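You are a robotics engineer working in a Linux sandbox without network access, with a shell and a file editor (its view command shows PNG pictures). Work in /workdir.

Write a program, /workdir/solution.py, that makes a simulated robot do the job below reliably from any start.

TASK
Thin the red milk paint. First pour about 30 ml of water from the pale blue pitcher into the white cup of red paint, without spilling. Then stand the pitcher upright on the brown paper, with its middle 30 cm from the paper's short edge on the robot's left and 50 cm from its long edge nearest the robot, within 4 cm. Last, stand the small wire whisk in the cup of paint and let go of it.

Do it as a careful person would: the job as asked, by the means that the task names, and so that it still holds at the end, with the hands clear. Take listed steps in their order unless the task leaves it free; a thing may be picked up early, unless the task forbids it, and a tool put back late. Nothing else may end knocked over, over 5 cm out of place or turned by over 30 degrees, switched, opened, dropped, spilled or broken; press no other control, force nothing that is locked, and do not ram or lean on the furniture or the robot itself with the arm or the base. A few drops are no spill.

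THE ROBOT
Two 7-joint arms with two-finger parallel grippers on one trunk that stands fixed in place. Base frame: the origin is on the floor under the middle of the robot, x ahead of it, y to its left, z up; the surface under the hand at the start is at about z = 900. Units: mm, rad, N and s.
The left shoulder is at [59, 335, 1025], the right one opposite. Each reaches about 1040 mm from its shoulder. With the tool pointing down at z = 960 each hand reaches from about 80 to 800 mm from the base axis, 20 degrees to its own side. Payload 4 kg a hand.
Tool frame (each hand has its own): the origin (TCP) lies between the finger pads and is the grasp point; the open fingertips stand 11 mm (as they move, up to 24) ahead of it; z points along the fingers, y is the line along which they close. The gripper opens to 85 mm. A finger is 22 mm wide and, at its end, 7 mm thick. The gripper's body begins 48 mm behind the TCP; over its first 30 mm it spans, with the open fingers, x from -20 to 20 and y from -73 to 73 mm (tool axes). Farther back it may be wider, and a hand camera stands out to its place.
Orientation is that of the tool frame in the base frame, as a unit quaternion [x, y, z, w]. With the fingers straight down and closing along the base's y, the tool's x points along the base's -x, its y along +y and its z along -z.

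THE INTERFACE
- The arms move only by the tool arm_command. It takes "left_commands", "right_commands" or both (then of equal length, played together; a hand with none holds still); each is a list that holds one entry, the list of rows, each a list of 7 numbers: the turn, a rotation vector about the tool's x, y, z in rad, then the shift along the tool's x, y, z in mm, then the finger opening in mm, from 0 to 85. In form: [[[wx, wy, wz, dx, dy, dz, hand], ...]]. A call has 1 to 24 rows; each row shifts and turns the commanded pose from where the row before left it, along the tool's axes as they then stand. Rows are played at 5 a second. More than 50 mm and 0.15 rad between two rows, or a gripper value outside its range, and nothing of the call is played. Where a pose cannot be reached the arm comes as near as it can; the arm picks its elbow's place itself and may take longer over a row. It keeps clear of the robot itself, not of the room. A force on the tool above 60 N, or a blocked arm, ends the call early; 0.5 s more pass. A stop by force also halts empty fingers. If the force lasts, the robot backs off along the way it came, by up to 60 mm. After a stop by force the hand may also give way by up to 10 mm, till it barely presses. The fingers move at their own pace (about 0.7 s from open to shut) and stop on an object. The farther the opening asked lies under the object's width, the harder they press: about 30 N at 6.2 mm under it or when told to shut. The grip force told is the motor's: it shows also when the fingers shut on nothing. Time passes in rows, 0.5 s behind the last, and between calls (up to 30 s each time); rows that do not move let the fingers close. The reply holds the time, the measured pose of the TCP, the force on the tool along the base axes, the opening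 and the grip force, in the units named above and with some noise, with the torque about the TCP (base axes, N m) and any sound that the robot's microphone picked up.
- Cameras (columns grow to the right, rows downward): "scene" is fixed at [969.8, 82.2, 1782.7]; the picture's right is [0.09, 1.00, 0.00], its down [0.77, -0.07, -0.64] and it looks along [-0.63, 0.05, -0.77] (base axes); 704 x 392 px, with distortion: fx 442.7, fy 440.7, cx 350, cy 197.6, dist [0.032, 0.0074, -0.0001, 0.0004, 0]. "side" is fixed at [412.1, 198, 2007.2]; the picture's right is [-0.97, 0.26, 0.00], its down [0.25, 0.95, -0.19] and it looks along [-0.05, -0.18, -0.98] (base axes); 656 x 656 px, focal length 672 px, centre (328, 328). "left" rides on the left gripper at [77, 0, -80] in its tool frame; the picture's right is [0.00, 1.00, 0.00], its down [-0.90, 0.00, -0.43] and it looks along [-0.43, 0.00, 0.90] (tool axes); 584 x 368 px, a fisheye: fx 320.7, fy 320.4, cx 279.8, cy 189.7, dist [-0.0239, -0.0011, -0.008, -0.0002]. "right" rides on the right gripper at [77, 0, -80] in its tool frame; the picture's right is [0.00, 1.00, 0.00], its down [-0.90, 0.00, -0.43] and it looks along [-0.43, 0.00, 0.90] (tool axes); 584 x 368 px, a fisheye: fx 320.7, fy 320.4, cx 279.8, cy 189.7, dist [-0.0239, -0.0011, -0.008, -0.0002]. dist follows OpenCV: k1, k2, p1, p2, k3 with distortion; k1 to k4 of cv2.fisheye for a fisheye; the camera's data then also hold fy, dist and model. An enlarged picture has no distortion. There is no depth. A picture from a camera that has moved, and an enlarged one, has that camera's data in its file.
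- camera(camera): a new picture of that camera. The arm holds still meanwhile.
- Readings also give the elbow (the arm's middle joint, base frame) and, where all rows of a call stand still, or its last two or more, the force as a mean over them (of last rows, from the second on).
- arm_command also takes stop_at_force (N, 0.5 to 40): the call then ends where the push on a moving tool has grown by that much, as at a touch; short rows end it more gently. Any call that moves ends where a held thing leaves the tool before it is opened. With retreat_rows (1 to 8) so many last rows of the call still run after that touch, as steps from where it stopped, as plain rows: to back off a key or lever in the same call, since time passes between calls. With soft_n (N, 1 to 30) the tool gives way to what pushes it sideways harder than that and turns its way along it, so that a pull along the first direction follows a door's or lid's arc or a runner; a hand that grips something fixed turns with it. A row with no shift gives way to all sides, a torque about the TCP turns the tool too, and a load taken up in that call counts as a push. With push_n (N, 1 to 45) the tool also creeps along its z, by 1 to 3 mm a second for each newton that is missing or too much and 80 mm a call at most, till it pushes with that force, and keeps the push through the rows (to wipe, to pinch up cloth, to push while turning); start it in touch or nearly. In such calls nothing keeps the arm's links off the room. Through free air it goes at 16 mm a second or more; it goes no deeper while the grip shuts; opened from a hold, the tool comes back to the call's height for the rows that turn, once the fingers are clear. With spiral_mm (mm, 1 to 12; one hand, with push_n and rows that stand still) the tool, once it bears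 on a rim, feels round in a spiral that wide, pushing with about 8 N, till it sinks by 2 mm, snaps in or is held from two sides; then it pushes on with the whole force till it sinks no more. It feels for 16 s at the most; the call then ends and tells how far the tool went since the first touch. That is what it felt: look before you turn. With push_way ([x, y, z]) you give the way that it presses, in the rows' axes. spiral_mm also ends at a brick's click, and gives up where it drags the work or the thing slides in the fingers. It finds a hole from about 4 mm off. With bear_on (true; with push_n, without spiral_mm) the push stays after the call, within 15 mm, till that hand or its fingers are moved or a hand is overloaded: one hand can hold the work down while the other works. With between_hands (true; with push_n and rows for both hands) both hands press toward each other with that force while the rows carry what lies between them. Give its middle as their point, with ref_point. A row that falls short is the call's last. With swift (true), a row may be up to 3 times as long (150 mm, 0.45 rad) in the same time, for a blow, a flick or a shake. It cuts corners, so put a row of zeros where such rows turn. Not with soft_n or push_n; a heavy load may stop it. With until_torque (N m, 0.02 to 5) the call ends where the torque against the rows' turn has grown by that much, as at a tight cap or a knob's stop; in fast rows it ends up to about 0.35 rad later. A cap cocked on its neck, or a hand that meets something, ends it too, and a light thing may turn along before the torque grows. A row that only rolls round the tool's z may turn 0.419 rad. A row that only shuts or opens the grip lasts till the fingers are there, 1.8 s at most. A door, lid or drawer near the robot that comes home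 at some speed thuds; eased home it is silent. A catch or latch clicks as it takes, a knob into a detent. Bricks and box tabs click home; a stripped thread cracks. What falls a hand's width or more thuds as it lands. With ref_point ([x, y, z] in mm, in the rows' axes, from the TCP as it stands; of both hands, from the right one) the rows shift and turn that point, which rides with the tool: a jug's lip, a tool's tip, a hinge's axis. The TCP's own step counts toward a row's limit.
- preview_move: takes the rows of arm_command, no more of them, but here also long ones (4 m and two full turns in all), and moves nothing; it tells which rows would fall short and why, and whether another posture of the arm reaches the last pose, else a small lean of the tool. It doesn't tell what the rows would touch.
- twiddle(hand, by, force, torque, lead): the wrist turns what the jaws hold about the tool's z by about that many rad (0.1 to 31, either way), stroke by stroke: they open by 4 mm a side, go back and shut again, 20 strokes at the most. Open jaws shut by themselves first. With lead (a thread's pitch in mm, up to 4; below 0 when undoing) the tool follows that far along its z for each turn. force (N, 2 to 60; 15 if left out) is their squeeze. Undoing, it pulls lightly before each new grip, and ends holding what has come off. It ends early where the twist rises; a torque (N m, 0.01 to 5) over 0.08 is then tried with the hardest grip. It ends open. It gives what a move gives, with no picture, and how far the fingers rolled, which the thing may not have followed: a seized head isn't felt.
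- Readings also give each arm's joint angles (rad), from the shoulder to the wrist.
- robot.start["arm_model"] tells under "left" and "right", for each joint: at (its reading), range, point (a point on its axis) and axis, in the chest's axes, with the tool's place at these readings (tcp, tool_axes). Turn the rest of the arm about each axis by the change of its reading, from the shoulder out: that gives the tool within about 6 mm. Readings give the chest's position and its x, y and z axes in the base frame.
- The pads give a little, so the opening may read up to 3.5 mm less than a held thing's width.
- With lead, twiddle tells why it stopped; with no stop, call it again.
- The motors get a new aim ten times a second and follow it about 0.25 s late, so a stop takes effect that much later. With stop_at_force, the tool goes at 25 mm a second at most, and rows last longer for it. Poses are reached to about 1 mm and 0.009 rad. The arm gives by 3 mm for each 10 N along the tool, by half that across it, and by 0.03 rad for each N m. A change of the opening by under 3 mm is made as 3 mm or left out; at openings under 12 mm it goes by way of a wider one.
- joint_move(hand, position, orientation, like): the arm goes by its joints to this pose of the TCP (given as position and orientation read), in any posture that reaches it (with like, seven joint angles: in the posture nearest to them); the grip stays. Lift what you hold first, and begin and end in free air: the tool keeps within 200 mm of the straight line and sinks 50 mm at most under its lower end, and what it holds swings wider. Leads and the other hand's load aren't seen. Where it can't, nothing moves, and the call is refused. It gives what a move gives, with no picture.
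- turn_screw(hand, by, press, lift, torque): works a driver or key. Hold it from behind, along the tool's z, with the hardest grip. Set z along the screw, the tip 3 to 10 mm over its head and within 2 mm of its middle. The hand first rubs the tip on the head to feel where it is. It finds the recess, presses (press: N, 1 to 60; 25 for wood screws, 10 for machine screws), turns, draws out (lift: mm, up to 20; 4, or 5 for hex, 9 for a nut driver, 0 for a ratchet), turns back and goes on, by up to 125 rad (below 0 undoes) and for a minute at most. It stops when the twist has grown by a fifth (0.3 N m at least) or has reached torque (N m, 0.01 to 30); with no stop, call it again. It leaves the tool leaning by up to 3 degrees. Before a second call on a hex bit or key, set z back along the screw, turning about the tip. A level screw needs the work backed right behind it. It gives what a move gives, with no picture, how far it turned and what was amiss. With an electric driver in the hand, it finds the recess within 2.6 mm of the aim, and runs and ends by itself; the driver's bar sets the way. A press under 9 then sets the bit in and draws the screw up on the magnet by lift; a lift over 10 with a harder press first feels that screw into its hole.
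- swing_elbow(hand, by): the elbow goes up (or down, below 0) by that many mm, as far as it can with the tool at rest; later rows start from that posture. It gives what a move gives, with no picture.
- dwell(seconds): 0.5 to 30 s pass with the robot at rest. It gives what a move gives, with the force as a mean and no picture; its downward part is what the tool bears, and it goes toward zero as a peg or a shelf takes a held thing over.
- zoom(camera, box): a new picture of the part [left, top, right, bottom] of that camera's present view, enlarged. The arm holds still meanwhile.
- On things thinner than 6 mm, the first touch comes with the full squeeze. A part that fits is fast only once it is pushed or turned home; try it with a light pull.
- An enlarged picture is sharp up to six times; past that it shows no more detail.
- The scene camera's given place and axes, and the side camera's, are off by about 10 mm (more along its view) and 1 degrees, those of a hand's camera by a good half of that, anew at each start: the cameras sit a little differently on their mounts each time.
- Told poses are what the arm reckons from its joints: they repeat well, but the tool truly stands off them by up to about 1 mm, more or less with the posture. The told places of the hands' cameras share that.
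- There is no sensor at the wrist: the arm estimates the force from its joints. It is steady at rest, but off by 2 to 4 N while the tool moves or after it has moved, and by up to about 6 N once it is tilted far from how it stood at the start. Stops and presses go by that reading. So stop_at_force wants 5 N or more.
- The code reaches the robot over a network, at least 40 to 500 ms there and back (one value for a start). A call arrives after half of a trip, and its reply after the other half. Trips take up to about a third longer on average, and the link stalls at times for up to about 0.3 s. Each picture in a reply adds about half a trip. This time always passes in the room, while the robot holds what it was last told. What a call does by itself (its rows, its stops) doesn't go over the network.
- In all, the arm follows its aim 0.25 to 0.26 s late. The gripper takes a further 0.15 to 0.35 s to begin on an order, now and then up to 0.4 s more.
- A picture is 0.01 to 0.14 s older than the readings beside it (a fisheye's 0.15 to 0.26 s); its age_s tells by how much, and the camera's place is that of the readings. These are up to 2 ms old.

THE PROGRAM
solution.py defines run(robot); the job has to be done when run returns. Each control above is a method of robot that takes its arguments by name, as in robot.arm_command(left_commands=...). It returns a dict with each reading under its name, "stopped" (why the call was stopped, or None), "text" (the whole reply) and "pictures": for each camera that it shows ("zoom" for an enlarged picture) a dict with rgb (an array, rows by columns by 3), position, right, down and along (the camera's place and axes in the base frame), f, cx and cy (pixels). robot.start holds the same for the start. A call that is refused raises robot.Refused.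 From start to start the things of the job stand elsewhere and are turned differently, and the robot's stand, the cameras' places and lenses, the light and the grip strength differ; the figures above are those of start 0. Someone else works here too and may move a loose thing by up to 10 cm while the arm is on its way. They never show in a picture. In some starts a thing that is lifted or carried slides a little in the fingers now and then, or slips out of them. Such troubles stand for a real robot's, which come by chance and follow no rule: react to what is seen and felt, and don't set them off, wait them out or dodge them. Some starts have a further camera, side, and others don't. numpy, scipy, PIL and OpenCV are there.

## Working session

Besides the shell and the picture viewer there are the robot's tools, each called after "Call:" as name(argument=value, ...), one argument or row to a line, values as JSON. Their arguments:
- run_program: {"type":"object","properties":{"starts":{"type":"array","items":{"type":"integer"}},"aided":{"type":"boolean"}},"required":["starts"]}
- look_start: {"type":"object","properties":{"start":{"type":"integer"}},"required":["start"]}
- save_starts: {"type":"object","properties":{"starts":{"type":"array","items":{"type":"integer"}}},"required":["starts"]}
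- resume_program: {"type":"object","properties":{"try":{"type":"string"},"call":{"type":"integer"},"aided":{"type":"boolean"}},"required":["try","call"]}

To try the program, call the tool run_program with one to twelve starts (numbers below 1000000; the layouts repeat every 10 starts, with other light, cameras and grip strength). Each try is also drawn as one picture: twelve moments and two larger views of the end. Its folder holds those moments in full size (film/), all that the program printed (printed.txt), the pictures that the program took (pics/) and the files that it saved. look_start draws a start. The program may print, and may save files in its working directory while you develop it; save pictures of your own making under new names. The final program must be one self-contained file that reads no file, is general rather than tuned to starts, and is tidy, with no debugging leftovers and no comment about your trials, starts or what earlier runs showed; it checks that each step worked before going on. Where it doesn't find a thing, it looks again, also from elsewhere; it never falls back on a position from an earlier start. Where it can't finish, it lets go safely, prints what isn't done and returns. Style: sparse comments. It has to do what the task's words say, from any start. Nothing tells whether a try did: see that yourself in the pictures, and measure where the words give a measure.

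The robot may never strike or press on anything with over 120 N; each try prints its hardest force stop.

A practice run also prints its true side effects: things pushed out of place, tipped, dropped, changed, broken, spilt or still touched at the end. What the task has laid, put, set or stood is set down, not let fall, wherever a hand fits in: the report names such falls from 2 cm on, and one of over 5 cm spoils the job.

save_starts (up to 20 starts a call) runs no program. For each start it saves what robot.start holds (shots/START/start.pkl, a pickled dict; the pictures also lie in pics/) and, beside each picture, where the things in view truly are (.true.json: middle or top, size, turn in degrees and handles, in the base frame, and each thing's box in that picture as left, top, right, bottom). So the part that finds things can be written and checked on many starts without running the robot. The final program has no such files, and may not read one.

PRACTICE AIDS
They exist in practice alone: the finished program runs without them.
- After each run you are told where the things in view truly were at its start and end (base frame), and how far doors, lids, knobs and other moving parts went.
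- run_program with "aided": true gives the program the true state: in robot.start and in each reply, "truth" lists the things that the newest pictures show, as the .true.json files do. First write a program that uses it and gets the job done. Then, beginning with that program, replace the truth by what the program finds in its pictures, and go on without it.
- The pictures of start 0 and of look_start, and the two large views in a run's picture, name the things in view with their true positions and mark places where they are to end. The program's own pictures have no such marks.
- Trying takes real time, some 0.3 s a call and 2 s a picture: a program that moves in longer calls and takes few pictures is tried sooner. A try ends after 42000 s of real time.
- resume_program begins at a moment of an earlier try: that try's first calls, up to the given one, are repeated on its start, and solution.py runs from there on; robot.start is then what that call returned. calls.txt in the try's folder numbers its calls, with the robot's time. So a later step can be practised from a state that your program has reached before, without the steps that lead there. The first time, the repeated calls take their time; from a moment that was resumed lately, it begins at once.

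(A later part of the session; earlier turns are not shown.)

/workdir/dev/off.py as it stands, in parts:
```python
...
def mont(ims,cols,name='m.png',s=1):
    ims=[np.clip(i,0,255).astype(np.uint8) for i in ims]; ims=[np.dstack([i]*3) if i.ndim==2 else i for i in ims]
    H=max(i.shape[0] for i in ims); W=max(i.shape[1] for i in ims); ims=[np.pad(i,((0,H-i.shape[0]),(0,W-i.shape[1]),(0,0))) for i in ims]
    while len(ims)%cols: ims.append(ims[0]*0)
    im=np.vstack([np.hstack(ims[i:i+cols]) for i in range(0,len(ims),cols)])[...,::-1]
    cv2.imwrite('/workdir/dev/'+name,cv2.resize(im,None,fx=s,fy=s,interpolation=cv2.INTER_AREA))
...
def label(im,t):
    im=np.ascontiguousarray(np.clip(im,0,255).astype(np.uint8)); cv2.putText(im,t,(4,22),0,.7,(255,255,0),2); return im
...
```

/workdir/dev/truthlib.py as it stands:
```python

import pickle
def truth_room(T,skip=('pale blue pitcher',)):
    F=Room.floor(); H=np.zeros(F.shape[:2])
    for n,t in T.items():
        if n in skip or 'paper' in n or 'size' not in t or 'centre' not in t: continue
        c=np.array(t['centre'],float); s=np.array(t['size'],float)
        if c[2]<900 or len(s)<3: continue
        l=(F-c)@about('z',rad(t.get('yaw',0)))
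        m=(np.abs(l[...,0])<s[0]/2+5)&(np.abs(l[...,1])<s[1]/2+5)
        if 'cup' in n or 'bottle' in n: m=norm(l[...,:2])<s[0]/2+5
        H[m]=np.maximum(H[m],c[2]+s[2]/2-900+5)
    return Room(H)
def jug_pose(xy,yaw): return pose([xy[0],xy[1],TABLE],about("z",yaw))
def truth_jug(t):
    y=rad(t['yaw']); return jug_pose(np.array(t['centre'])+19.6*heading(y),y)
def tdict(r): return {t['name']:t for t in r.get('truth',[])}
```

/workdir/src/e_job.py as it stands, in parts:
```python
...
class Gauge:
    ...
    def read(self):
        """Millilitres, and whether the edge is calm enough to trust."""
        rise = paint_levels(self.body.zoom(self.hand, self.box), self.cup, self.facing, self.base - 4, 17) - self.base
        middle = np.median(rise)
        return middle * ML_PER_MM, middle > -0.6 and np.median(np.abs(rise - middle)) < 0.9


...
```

View /workdir/dev/m.png

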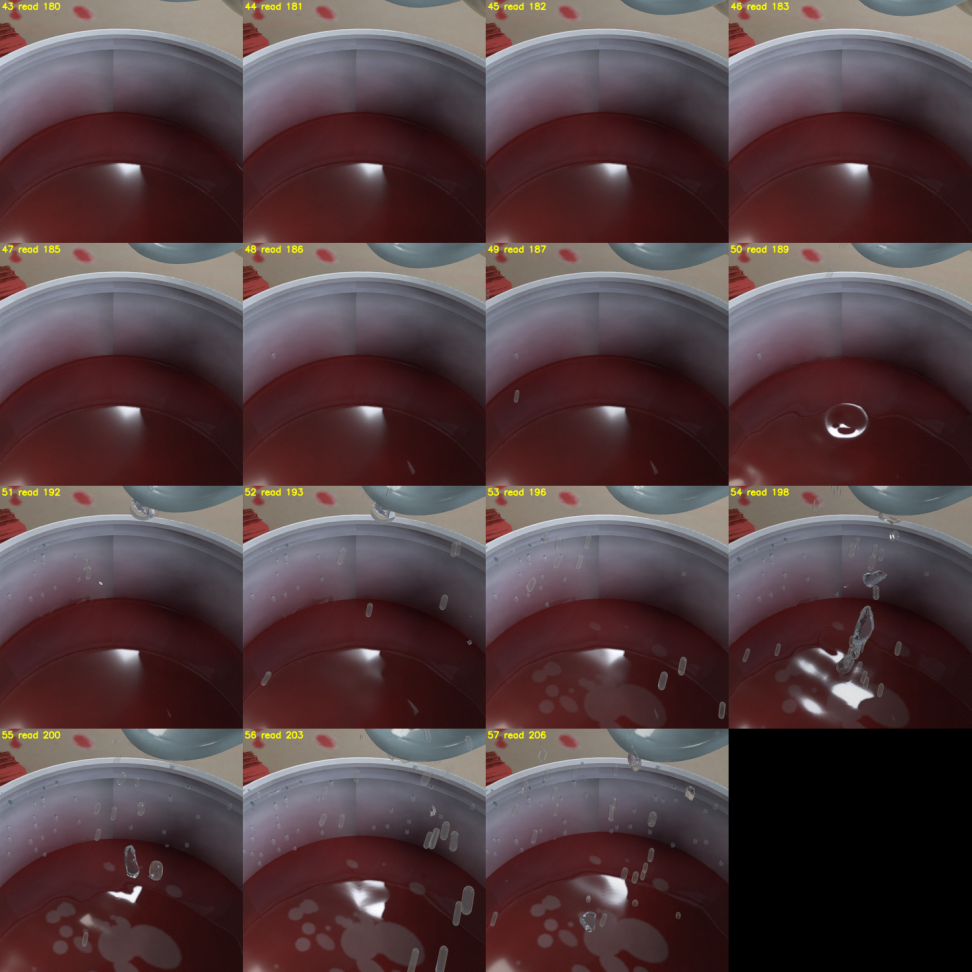

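```bash
cd /workdir; cat > dev/t30.py <<'E'
exec(open('/workdir/dev/off.py').read())
ims=[]
for n in sys.argv[1].split(','):
    fs=sorted(glob.glob('/workdir/runs/%s/film/*.png'%n)); F=[cv2.GaussianBlur(cv2.imread(f)[...,::-1].astype(np.float32),(0,0),1.2) for f in fs]
    t=[l for l in open('/workdir/runs/%s/out.txt'%n) if 'gauge' in l or 'way whisk' in l or 'whisk share' in l]
    print(n,[l.split()[0] for l in t[-3:]],[f[-8:-4] for f in fs[6:]])
    for f,im in list(zip(fs,F))[-6:]:
        d=np.log(im+5)-np.log(F[0]+5); d-=np.median(d,(0,1)); ims.append(label(128+900*d,n[-3:]+' '+f[-8:-4]))
mont(ims,6,s=float(sys.argv[2]))
E
python -W ignore dev/t30.py 030_start111,030_start112,030_start115,030_start116,030_start117,030_start118,030_start119 0.4
```

```text
030_start111 ['179.1', '231.0', '249.5'] ['137s', '160s', '179s', '219s', '244s', '277s']
030_start112 ['206.4', '259.5', '278.4'] ['145s', '170s', '200s', '225s', '265s', '305s']
030_start115 ['232.7', '297.8', '313.2'] ['153s', '180s', '213s', '254s', '284s', '338s']
030_start116 ['161.5', '208.9', '222.9'] ['116s', '130s', '153s', '183s', '209s', '239s']
030_start117 ['292.5', '366.7', '381.8'] ['172s', '213s', '249s', '292s', '352s', '407s']
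030_start118 ['234.7', '285.4', '299.1'] ['140s', '185s', '206s', '242s', '273s', '314s']
030_start119 ['184.3', '233.4', '251.4'] ['131s', '153s', '179s', '209s', '233s', '273s']
```

View /workdir/dev/m.png

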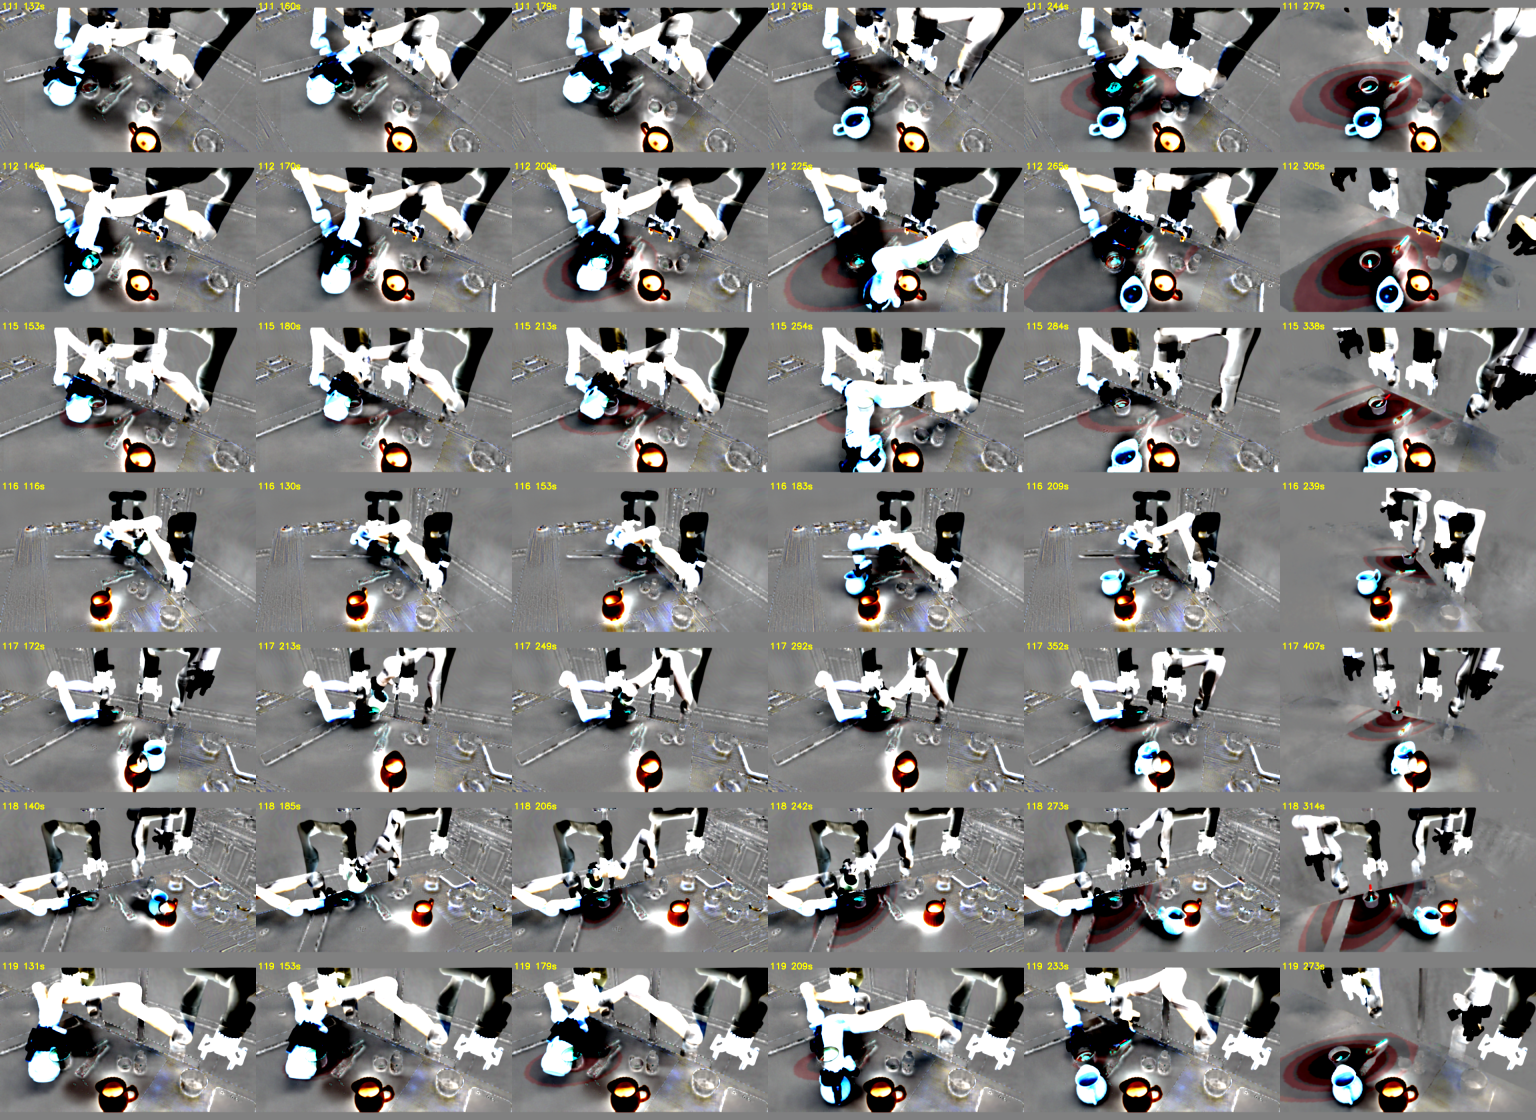

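```bash
cd /workdir; ls; ls src dev; wc -l src/*.py; ls runs | tail -30; free -m
```

```text
__pycache__
dev
old
pics
runs
shots
solution.py
src
start0
dev:
build.sh
e1.py
e10.py
e11.py
e12.py
e13.py
e14.py
e15.py
e16.py
e2.py
e3.py
e4.py
e5.py
e6.py
e7.py
e8.py
e9.py
e9lib.py
errs.pkl
halo.py
joblib.py
kin.py
lib0.py
lm.py
logm.py
m.png
m1.png
m2.png
m3.png
mk.sh
mkvar.py
mock.py
mont.py
off.py
par.py
quiet.py
rec.py
resume.py
rooms.pkl
rooms2.pkl
sc_a.png
sc_b.png
show.sh
summ.py
survey.pkl
t1.py
t10.py
t11.py
t12.py
t13.py
t14.py
t15.py
t16.py
t17.py
t18.py
t19.py
t2.py
t20.py
t21.py
t22.py
t23.py
t24.py
t25.py
t26.py
t27.py
t28.py
t29.py
t3.py
t30.py
t4.py
t5.py
t6.py
t7.py
t8.py
t9.py
truthlib.py
var.sh

src:
a_base.py
b_view.py
c1_calib.py
c2_colour.py
c3_find.py
d_plan.py
e_job.py
  308 src/a_base.py
   92 src/b_view.py
   70 src/c1_calib.py
  157 src/c2_colour.py
  157 src/c3_find.py
  252 src/d_plan.py
  491 src/e_job.py
 1527 total
027_start24
027_start34
027_start4
027_start44
027_start74
027_start84
028_start0
028_start2
028_start8
029_start100
029_start101
029_start102
029_start103
029_start104
029_start105
029_start106
029_start107
029_start108
029_start109
029_start54
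030_start110
030_start111
030_start112
030_start113
030_start114
030_start115
030_start116
030_start117
030_start118
030_start119
               total        used        free      shared  buff/cache   available
Mem:            3984         346        3500          13         361        3638
Swap:              0           0           0
```

```bash
cd /workdir; cat src/e_job.py
```

```text
# ---------------------------------------------------------------- the job

# Where the hand cameras go to see the table: hand, camera place, point looked at, roll in degrees.
STATIONS = [("right", (400, -40, 1300), (380, -170), 110), ("right", (300, -200, 1350), (280, -170), 130),
            ("right", (370, -200, 1360), (420, -160), 180), ("right", (400, -400, 1310), (400, -200), -110),
            ("right", (430, -620, 1250), (450, -380), -110),
            ("left", (420, 450, 1310), (480, 270), 110), ("left", (400, 230, 1360), (520, 230), 180),
            ("left", (400, 70, 1300), (480, 260), -110), ("left", (300, 400, 1350), (450, 400), 180)]
ASIDE = np.array([-90, 150, 0])
PRESS_N = 19.0
ML_PER_MM, ML_PER_DEGREE = 6.9, 12.0


class Gauge:
    """Tells by the paint's edge on the cup's far wall how much has come into the cup."""

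    def __init__(self, body, hand, cup, bearing):
        self.body, self.hand, self.cup = body, hand, cup
        self.facing = bearing + np.pi + rad(np.arange(-45, 46, 9.0))
        wall = place_of(cup) + 48 * heading(self.facing)
        self.box = body.look(hand).box_round(np.r_[wall + 22 * UP, wall + 64 * UP], 15)
        view = body.zoom(hand, self.box)
        rough = np.median(paint_levels(view, cup, self.facing, np.full(len(wall), 22.0), 40))
        self.base = paint_levels(view, cup, self.facing, np.full(len(wall), rough - 5), 10)

    def read(self):
        """Millilitres, and whether the edge is calm enough to trust."""
        rise = paint_levels(self.body.zoom(self.hand, self.box), self.cup, self.facing, self.base - 4, 17) - self.base
        middle = np.median(rise)
        return middle * ML_PER_MM, middle > -0.6 and np.median(np.abs(rise - middle)) < 0.9


class Job:
    def __init__(self, robot):
        self.body = Body(robot)
        self.fixed = Room(180.0)
        self.at, self.stand = {}, None
        self.worker, self.holder = HANDS
        self.held = self.taken = self.grip = self.width = self.hold = self.unloaded = None
        self.poured = 0.0

    # ------------------------------------------------------------ getting about

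    def room(self, hand, *left_out):
        """What this hand has to keep off; without a hand, neither arm is in it."""
        room = self.fixed.beside(self.body.frame, np.full(len(self.body.frame), 48))
        if hand:
            room = room.beside(self.body.balls(other(hand)), BALL_RADII)
        for name in self.at.keys() - {self.held, *left_out}:
            room = room.including(name, self.at[name])
        return room

    def travel(self, hand, ways):
        """Goes by the joints to the entry posture of the best way that can be got to; gives that way, or None."""
        body, arm, room = self.body, self.body.arms[hand], self.room(hand)
        t = np.linspace(0, 1, 10)[:, None, None]
        ways = Ways(ways, cost=ways.cost + 0.04 * norm(ways.entry - body.joints(hand))).best(8)
        for k, goal in enumerate(ways.entry):
            start = body.joints(hand)
            vias = (start + goal) / 2 + arm.rng.normal(size=(80, 7)) * np.linspace(0, 0.7, 80)[:, None]
            vias = np.clip(vias, arm.low + 0.1, arm.high - 0.1)
            balls = arm.balls(np.r_[start + t * (vias - start), vias + t * (goal - vias)].reshape(-1, 7))
            gaps = np.minimum(arm.own_gap(balls), room.gap(balls[:, 3:], BALL_RADII[3:]) - 10).reshape(20, -1)
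            need = np.minimum(30, np.minimum(gaps[0, 0] + 6 * np.arange(20), gaps[-1, 0] + 6 * np.arange(20)[::-1]) - 3)
            clear = np.flatnonzero((gaps >= need[:, None]).all(0))
            if len(clear):
                via = vias[clear[0]]
                if clear[0] == 0 and body.jump(hand, goal) or all(
                        body.jump(hand, q) for q in ((start + via) / 2, via, (via + goal) / 2, goal)):
                    return ways(k)
        return None

    def visit(self, hand, poses):
        arm = self.body.arms[hand]
        q, _ = arm.postures(poses, self.body.joints(hand), max(8, 72 // len(poses)))
        return self.travel(hand, Ways(entry=q, ease=ease_of(arm, q, self.room(hand), 85), cost=np.zeros(len(q)))) is not None

    def rest(self, hand):
        place = [300, 1.25 * self.body.arms[hand].shoulder[1], TABLE + 340]
        return self.visit(hand, pose(place, about("z", rad(np.arange(0, 360, 45.0))) @ about("y", np.pi)))

    def move(self, hand, waypoints, step, **options):
        stopped = self.body.follow(hand, waypoints, step, **options)
        self.check_grip()
        if stopped:
            raise Again(f"the {hand} arm stopped: {stopped}")

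    def withdraw(self, hand, by):
        tool = self.body.tool(hand) @ pose([0, 0, -by])
        self.body.follow(hand, [tool, shifted(tool, 40 * UP)], 12)

    # ------------------------------------------------------------ looking

    def look_from(self, hand, eye, target, rolls):
        poses = camera_poses(np.array(eye, float), np.r_[target[:2], TABLE], rad(rolls))
        return [self.body.look(hand)] if self.visit(hand, poses) else []

    def look_over_table(self, hands, shift=(0, 0, 0)):
        views = []
        for hand in hands:
            self.body.set_fingers(hand, 0)
            for _, eye, target, roll in (station for station in STATIONS if station[0] == hand):
                views += self.look_from(hand, np.add(eye, shift), target, roll + np.array([-12, 0, 12]))
            self.rest(hand)
        return views

    def survey(self):
        views = []
        for shift in ((0, 0, 0), (70, 40, -20), (-50, -50, 30)):
            views += self.look_over_table(HANDS, shift)
            calibrate(views, self.body.mount_error)
            found = {name: find(views) for name, find in FIND.items()}
            self.at, self.stand = {name: T for name, T in found.items() if T is not None}, find_stand(views)
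            if len(self.at) == len(found) and self.stand is not None:
                break
        missing = [name for name in ("pitcher", "cup") if name not in self.at] + ["paper"] * (self.stand is None)
        if missing:
            raise Trouble("did not find the " + ", the ".join(missing))
        self.fixed = Room(height_map(views, self.at))
        if place_of(self.at["pitcher"])[1] < place_of(self.at["cup"])[1]:
            self.holder, self.worker = HANDS

    def search(self, hand, name, near):
        """Looks for a thing round a place, and then over the whole table."""
        shoulder = self.body.arms[hand].shoulder * [1, 1, 0]
        out = (near - shoulder) * [1, 1, 0]
        eyes = shoulder + min(norm(out), 440) * heading(np.arctan2(out[1], out[0]) + np.array([-0.3, 0, 0.3])) + (TABLE + 400) * UP
        self.body.set_fingers(hand, 0)
        views = [view for eye in eyes for view in self.look_from(hand, eye, near, np.arange(0, 360, 30.0))]
        T = FIND[name](views) if views else None
        if T is None:
            T = FIND[name](self.look_over_table([h for h in HANDS if self.hold is None or h != self.holder]))
        if T is None:
            raise Trouble(f"did not find the {name}")
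        self.at[name] = T

    def confirm(self, hand, name):
        """A last look before a touch; small errors are taken up, and a thing that has been moved is sought anew."""
        before = self.at[name]
        T = REFIND[name]([self.body.look(hand)], before)
        if T is None or norm(place_of(T) - place_of(before)) > 12:
            self.withdraw(hand, 40)
            self.body.shift(hand, 50 * UP, 20)
            self.search(hand, name, place_of(before))
            raise Again(f"the {name} was not where it had been seen")
        self.at[name] = T

    # ------------------------------------------------------------ holding the cup

    def rated_holds(self, jug):
        """Ways to hold the cup, rated by the room they leave for pouring from this pitcher and for the whisk."""
        body, cup, arm, holder = self.body, self.at["cup"], self.body.arms[self.worker], self.body.arms[self.holder]
        near = body.joints(self.worker)
        if self.hold is None:
            ways = holds(holder, body.joints(self.holder), cup, self.room(None, "cup", "pitcher").including("pitcher", jug))
        else:
            ways = Ways(q=body.joints(self.holder)[None], bearing=self.hold.bearing[None], ease=np.ones(1), cost=np.zeros(1))
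        room = self.room(None, "pitcher")
        options = pours(arm, grasps(arm, near, "pitcher", jug, room), jug, cup, self.room(None, "pitcher", "cup"))
        options = options.best(200, np.c_[options.index, wrap(options.yaw) * 8, options.postures[:, -1, [2, 4]] > 0])
        ways = leaving_room(ways, holder, arm, "pitcher", options)
        return self.rated_for_whisk(ways).best(8)

    def rated_for_whisk(self, ways):
        if "whisk" not in self.at:
            return ways
        arm, room = self.body.arms[self.worker], self.room(None, "pitcher", "whisk")
        options = dips(arm, grasps(arm, self.body.joints(self.worker), "whisk", self.at["whisk"], room), self.at["whisk"], self.at["cup"], room)
        options = options.best(150, np.c_[options.index, options.handle * 8, options.roll * 2])
        return leaving_room(ways, self.body.arms[self.holder], arm, "whisk", options)

    def hold_cup(self, ways):
        """The light cup is held down by its rim while things go into it."""
        body, hand = self.body, self.holder
        if body.opening(hand) < 80:
            body.set_fingers(hand, 85)
        way = self.travel(hand, ways)
        if way is None:
            raise Again("found no way to the cup")
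        self.move(hand, [way.ready], 25)
        self.confirm(hand, "cup")
        self.move(hand, [shifted(pressing(self.at["cup"], way.bearing, way.pitch), 24 * UP)], 15)
        self.confirm(hand, "cup")
        self.hold = way
        self.move(hand, [shifted(pressing(self.at["cup"], way.bearing, way.pitch), 5 * UP)], 6)
        body.wait(0.5)
        self.unloaded = body.force(hand)[2]
        self.press()

    def press(self):
        for _ in range(16):
            if self.body.force(self.holder)[2] - self.unloaded > PRESS_N - 2:
                return self.body.bear_down(self.holder, PRESS_N + self.unloaded)
            self.body.shift(self.holder, -1.5 * UP, 2)
        self.free_cup()
        self.search(self.holder, "cup", place_of(self.at["cup"]))
        raise Again("did not feel the cup")

    def keep_pressing(self):
        if self.body.force(self.holder)[2] - self.unloaded < PRESS_N - 6:
            self.press()

    def free_cup(self):
        if self.hold is not None:
            bearing, self.hold = self.hold.bearing, None
            self.body.shift(self.holder, 14 * UP, 1)
            tool = self.body.tool(self.holder)
            self.body.follow(self.holder, [shifted(tool, 8 * UP + 45 * heading(bearing)), shifted(tool, 90 * UP + 70 * heading(bearing))], 10)

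    # ------------------------------------------------------------ taking and carrying

    def grasps_of(self, name):
        hand = self.worker
        if self.held == name:
            return Ways(index=np.zeros(1), q=self.body.joints(hand)[None], grip=self.grip[None], ease=np.ones(1), cost=np.zeros(1))
        return grasps(self.body.arms[hand], self.body.joints(hand), name, self.at[name], self.room(hand, name))

    def pose_of(self, name):
        return self.body.tool(self.worker) @ inv(self.grip) if self.held == name else self.at[name]

    def planned(self, name, plan, relay=True):
        """Takes the thing, if it is not yet in the hand, in a way that suits the plan; gives the best way on from there."""
        if self.held != name:
            ways = plan(self.grasps_of(name), self.at[name])
            for _ in range(2):
                if ways.top < 0.4:
                    ways = max(ways, plan(self.grasps_of(name), self.at[name]), key=lambda ways: ways.top)
            aside = self.spare_spot(self.stand + ASIDE)
            if name == "pitcher" and relay and ways.top < -1 and norm(place_of(self.at[name]) - aside) > 60:
                self.put_jug(self.planned(name, self.placing_at(aside), False))
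                raise Again("the pitcher had to be moved first")
            self.take(name, ways.best(20, ways.entry * 3))
        ways = plan(self.grasps_of(name), self.pose_of(name))
        if ways.top < -1:
            self.put_back()
            raise Again(f"found no way on with the {name}")
        return ways.best(1)(0)

    def take(self, name, ways):
        body, hand, sizes = self.body, self.worker, GRIPS[name]
        way = self.travel(hand, ways)
        if way is None:
            raise Again(f"found no way to the {name}")
        body.set_fingers(hand, sizes.open)
        for back in (sizes.back, 50):
            self.move(hand, [self.at[name] @ way.grip @ pose([0, 0, -back])], 20)
            self.confirm(hand, name)
        goal = self.at[name] @ way.grip
        body.follow(hand, [goal], 5, stop_at_force=9)
        if norm(place_of(body.tool(hand)) - place_of(goal)) < 6:
            body.set_fingers(hand, sizes.held + 12)
            body.set_fingers(hand, 0)
            self.held = name
            self.grip = self.taken = inv(self.at[name]) @ body.tool(hand)
            self.width = body.opening(hand)
            self.move(hand, [shifted(body.tool(hand), 22 * UP)], 5)
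        if self.held is None:
            self.lost(name, place_of(self.at[name]))
        if name == "pitcher":
            self.level_jug()

    def check_grip(self):
        if self.held and abs(self.body.opening(self.worker) - GRIPS[self.held].held) > 0.15 * GRIPS[self.held].held + 3:
            self.lost(self.held, place_of(self.pose_of(self.held)))

    def lost(self, name, near):
        """Lets what the hand has missed or lost come to rest, and looks for it."""
        self.held = None
        self.at[name] = pose(np.r_[near[:2], place_of(self.at[name])[2]], axes_of(self.at[name]))
        self.body.wait(1)
        self.body.set_fingers(self.worker, GRIPS[name].open)
        self.withdraw(self.worker, 80)
        self.body.wait(4)
        self.search(self.worker, name, near)
        raise Again(f"the {name} is not in the hand")

    def see_grip(self):
        """Finds how the pitcher hangs in the fingers: most likely as it was taken, else as it was last, or swung."""
        view, tool = self.body.look(self.worker), self.body.tool(self.worker)
        guesses = [(self.taken, 0.4, 0.0)] + [(self.grip @ pose(R=about("y", swing)), 1.0, 0.06 + 0.4 * abs(swing))
                                              for swing in rad([0, -10, 10, -20, 20])]
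        best = 0.68
        for grip, looseness, doubt in guesses:
            shape = [carry(inv(grip), part) for part in JUG]
            T, share = fit_shape([view], "blue", shape, tool, looseness * np.array([5, 2, 6, 0.06, 0.15, 0.06]))
            if share - doubt > best:
                best, self.grip = share - doubt, grip @ inv(T) @ tool

    def mind_grip(self):
        """A pitcher that has slid in the fingers is set down, to be taken anew."""
        slide = inv(self.taken) @ self.grip
        if norm(place_of(slide)) > 10 or norm(rotvec(axes_of(slide))) > rad(11) or self.width - self.body.opening(self.worker) > 2.5:
            self.put_back(soon=True)
            raise Again("the pitcher slid in the fingers")

    def level_jug(self):
        self.see_grip()
        self.mind_grip()
        self.move(self.worker, [shifted(self.at["pitcher"], CARRY_HEIGHT * UP) @ self.grip], 6, turn=0.04)

    def carry_jug(self, route, mindful=False):
        """In stages, with a look at the grip after each."""
        for stage in np.array_split(route, 3):
            self.move(self.worker, stage @ self.grip, 22, turn=0.08, ease=True)
            self.see_grip()
            if mindful:
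                self.mind_grip()

    def set_down(self, T):
        """Lowers what is held till the table takes it, and lets go."""
        body, hand, name = self.body, self.worker, self.held
        self.move(hand, [shifted(T, 8 * UP) @ self.grip], 6, turn=0.04)
        body.follow(hand, [shifted(T, -14 * UP) @ self.grip], 2, stop_at_force=8)
        self.held, self.at[name] = None, T
        body.set_fingers(hand, GRIPS[name].held + 10)
        body.set_fingers(hand, GRIPS[name].open)

    def leave_jug(self, T):
        self.set_down(T)
        self.body.follow(self.worker, [self.body.tool(self.worker) @ pose([0, 0, -70])], 10)
        self.confirm(self.worker, "pitcher")
        self.withdraw(self.worker, 10)

    def put_jug(self, way):
        self.carry_jug(way.route[1:])
        self.leave_jug(way.path[-2])

    def placing_at(self, spot):
        return lambda ways, jug: placings(self.body.arms[self.worker], ways, jug, spot, self.room(self.worker, "pitcher"))

    def spare_spot(self, near):
        """A free place on the paper for the pitcher, well within reach."""
        spots = self.stand + np.stack(combinations(np.arange(-300, 81, 20.0), np.arange(-300, 221, 20.0), 0), -1)
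        free = self.room(self.worker, "pitcher").gap(spots[:, None] + 110 * UP, np.zeros(1)) > 108
        reach = norm((spots - self.body.arms[self.worker].shoulder)[:, :2])
        return spots[(norm(spots - near) + 1e3 * ~free + 3 * np.maximum(reach - 570, 0)).argmin()]

    def put_back(self, soon=False):
        if self.held is None:
            return
        T, now = self.at[self.held], self.pose_of(self.held)
        if self.held == "pitcher":
            if norm(place_of(now) - place_of(T)) < 50 and norm(turn_between(now, T)) < 0.5:
                return self.leave_jug(T)
            near, aside = self.spare_spot(place_of(now)), self.spare_spot(self.stand + ASIDE)
            for spot in [near] * soon + [aside, place_of(T), near]:
                ways = self.placing_at(spot)(self.grasps_of("pitcher"), now).best(1)
                if len(ways.ease):
                    return self.put_jug(ways(0))
        self.move(self.worker, [shifted(self.body.tool(self.worker), 70 * UP), shifted(T, 90 * UP) @ self.grip], 15, turn=0.06)
        self.set_down(T)
        self.withdraw(self.worker, 80)

    def turn_jug(self, merit):
        """Stands the pitcher another way round, if that makes for a much better pour."""
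        plan = self.placing_at(self.spare_spot(self.stand + ASIDE))
        ways = plan(self.grasps_of("pitcher"), self.at["pitcher"])
        ends = ways.best(7, wrap(angles_of(ways.path[:, -2])[0]) / rad(60))
        merits = [self.rated_holds(T).top + 0.3 * own for T, own in zip(ends.path[:, -2], ends.merit)]
        if max(merits, default=-9) > merit + 0.35:
            yaw = angles_of(ends.path[np.argmax(merits), -2])[0]

            def turned(ways, jug):
                ways = plan(ways, jug)
                return ways(np.abs(wrap(angles_of(ways.path[:, -2])[0] - yaw)) < rad(10))

            self.put_jug(self.planned("pitcher", turned))
            return True
        return False

    # ------------------------------------------------------------ the three steps

    def pour(self):
        body, arm = self.body, self.body.arms[self.worker]
        if self.held is None:
            ways = self.rated_holds(self.at["pitcher"])
            if ways.top < -0.05 and self.turn_jug(ways.top):
                ways = self.rated_holds(self.at["pitcher"])
            if self.hold is None:
                if body.tool(self.worker)[2, 3] < TABLE + 300:
                    self.rest(self.worker)
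                self.hold_cup(ways)
        way = self.planned("pitcher", lambda ways, jug: pours(arm, ways, jug, self.at["cup"], self.room(self.worker, "pitcher", "cup")))
        self.carry_jug(way.route[1:], mindful=True)
        self.keep_pressing()
        self.meter(way.yaw)

    def tip(self, yaw, start, end, speed):
        path = pouring(self.at["cup"], yaw, np.linspace(start, end, 5)) @ self.grip
        self.move(self.worker, path[1:], 15, turn=speed, start=path[0])
        return end

    def meter(self, yaw):
        """Tilts in small steps till the paint rises, then by what is still missing."""
        tilt, onset, before = FIRST_TILT, None, self.poured
        self.move(self.worker, [pouring(self.at["cup"], yaw, tilt) @ self.grip], 5, turn=0.02)
        gauge = Gauge(self.body, self.holder, self.at["cup"], self.hold.bearing)
        try:
            while self.poured < POUR_ML - 4:
                step = 0.8 if onset is None else np.clip((POUR_ML - self.poured) / ML_PER_DEGREE, 0.4, 1.4)
                if tilt > MOST_TILT + rad(12):
                    raise Trouble("the pitcher gives no more water")
                tilt = self.tip(yaw, tilt, tilt + rad(step), 0.03)
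                if onset is not None:
                    self.body.wait(1.5)
                added, calm = gauge.read()
                if onset is None and (added > 2 or not calm):
                    self.body.wait(2)
                    added, calm = gauge.read()
                    onset = tilt if added > 3 or not calm else None
                if onset is not None:
                    self.poured = before + added if calm else max(self.poured, before + 12) + step * ML_PER_DEGREE
        finally:
            if self.held:
                tilt = self.tip(yaw, tilt, max(tilt - rad(13), FIRST_TILT), 0.06)
                self.body.wait(2)
                self.tip(yaw, tilt, FIRST_TILT, 0.04)

    def stand_jug(self):
        inward = unit((self.body.arms[self.worker].shoulder - self.stand) * [1, 1, 0])

        def plan(ways, jug):
            first = self.placing_at(self.stand + 8 * inward)(ways, jug)
            return first if first.top > 0.1 else self.placing_at(self.stand + 20 * inward)(ways, jug)

        self.put_jug(self.planned("pitcher", plan))
        if norm(carry(self.at["pitcher"], JUG_MIDDLE[None])[0] - self.stand) > 28:
            raise Again("the pitcher stands off its place")

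    def stand_whisk(self):
        body, hand, arm = self.body, self.worker, self.body.arms[self.worker]
        if "whisk" not in self.at:
            self.search(hand, "whisk", place_of(self.at["cup"]))

        def plan(ways, whisk):
            ways = dips(arm, ways, whisk, self.at["cup"], self.room(hand, "whisk"))
            return ways(handle_clears(ways.handle, self.hold.bearing))

        if self.held is None and (self.hold is None or plan(self.grasps_of("whisk"), self.at["whisk"]).top < -1):
            self.free_cup()
            self.rest(hand)
            self.hold_cup(self.rated_for_whisk(holds(body.arms[self.holder], body.joints(self.holder), self.at["cup"], self.room(None, "cup"))))
        way = self.planned("whisk", plan)
        self.move(hand, way.route[:-1] @ self.grip, 22)
        self.keep_pressing()
        self.move(hand, way.route[-1:] @ self.grip, 6)
        self.held = None
        del self.at["whisk"]
        body.set_fingers(hand, 25)
        self.withdraw(hand, 70)
        body.wait(2)
        _, share = fit_shape([body.look(hand)], "red", WHISK_HANDLE, way.route[-1], [8, 12, 8, 0, 0.15, 0.15])
        if share < 0.3:
            self.search(hand, "whisk", place_of(self.at["cup"]))
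            raise Again("the whisk did not stay in the cup")

    def clear_off(self):
        self.put_back()
        self.rest(self.worker)
        self.free_cup()
        self.rest(self.holder)


def attempt(step, tries=8):
    for left in range(tries - 1, -1, -1):
        try:
            return step()
        except Again as why:
            if not left:
                raise
            print(f"Trying again: {why}.")


def run(robot):
    job = Job(robot)
    steps = {"find the things": job.survey, "pour the water": job.pour,
             "stand the pitcher on its place": job.stand_jug, "stand the whisk in the cup": job.stand_whisk}
    try:
        for name, step in list(steps.items()):
            attempt(step)
            del steps[name]
    except Exception as why:
        print(f"Stopped: {why}. Not done: {'; '.join(steps)}.")
    try:
        attempt(job.clear_off, 2)
    except Exception as why:
        print(f"Could not clear the hands: {why}.")
    if not steps:
        print(f"Done, with about {job.poured:.0f} ml poured.")
```

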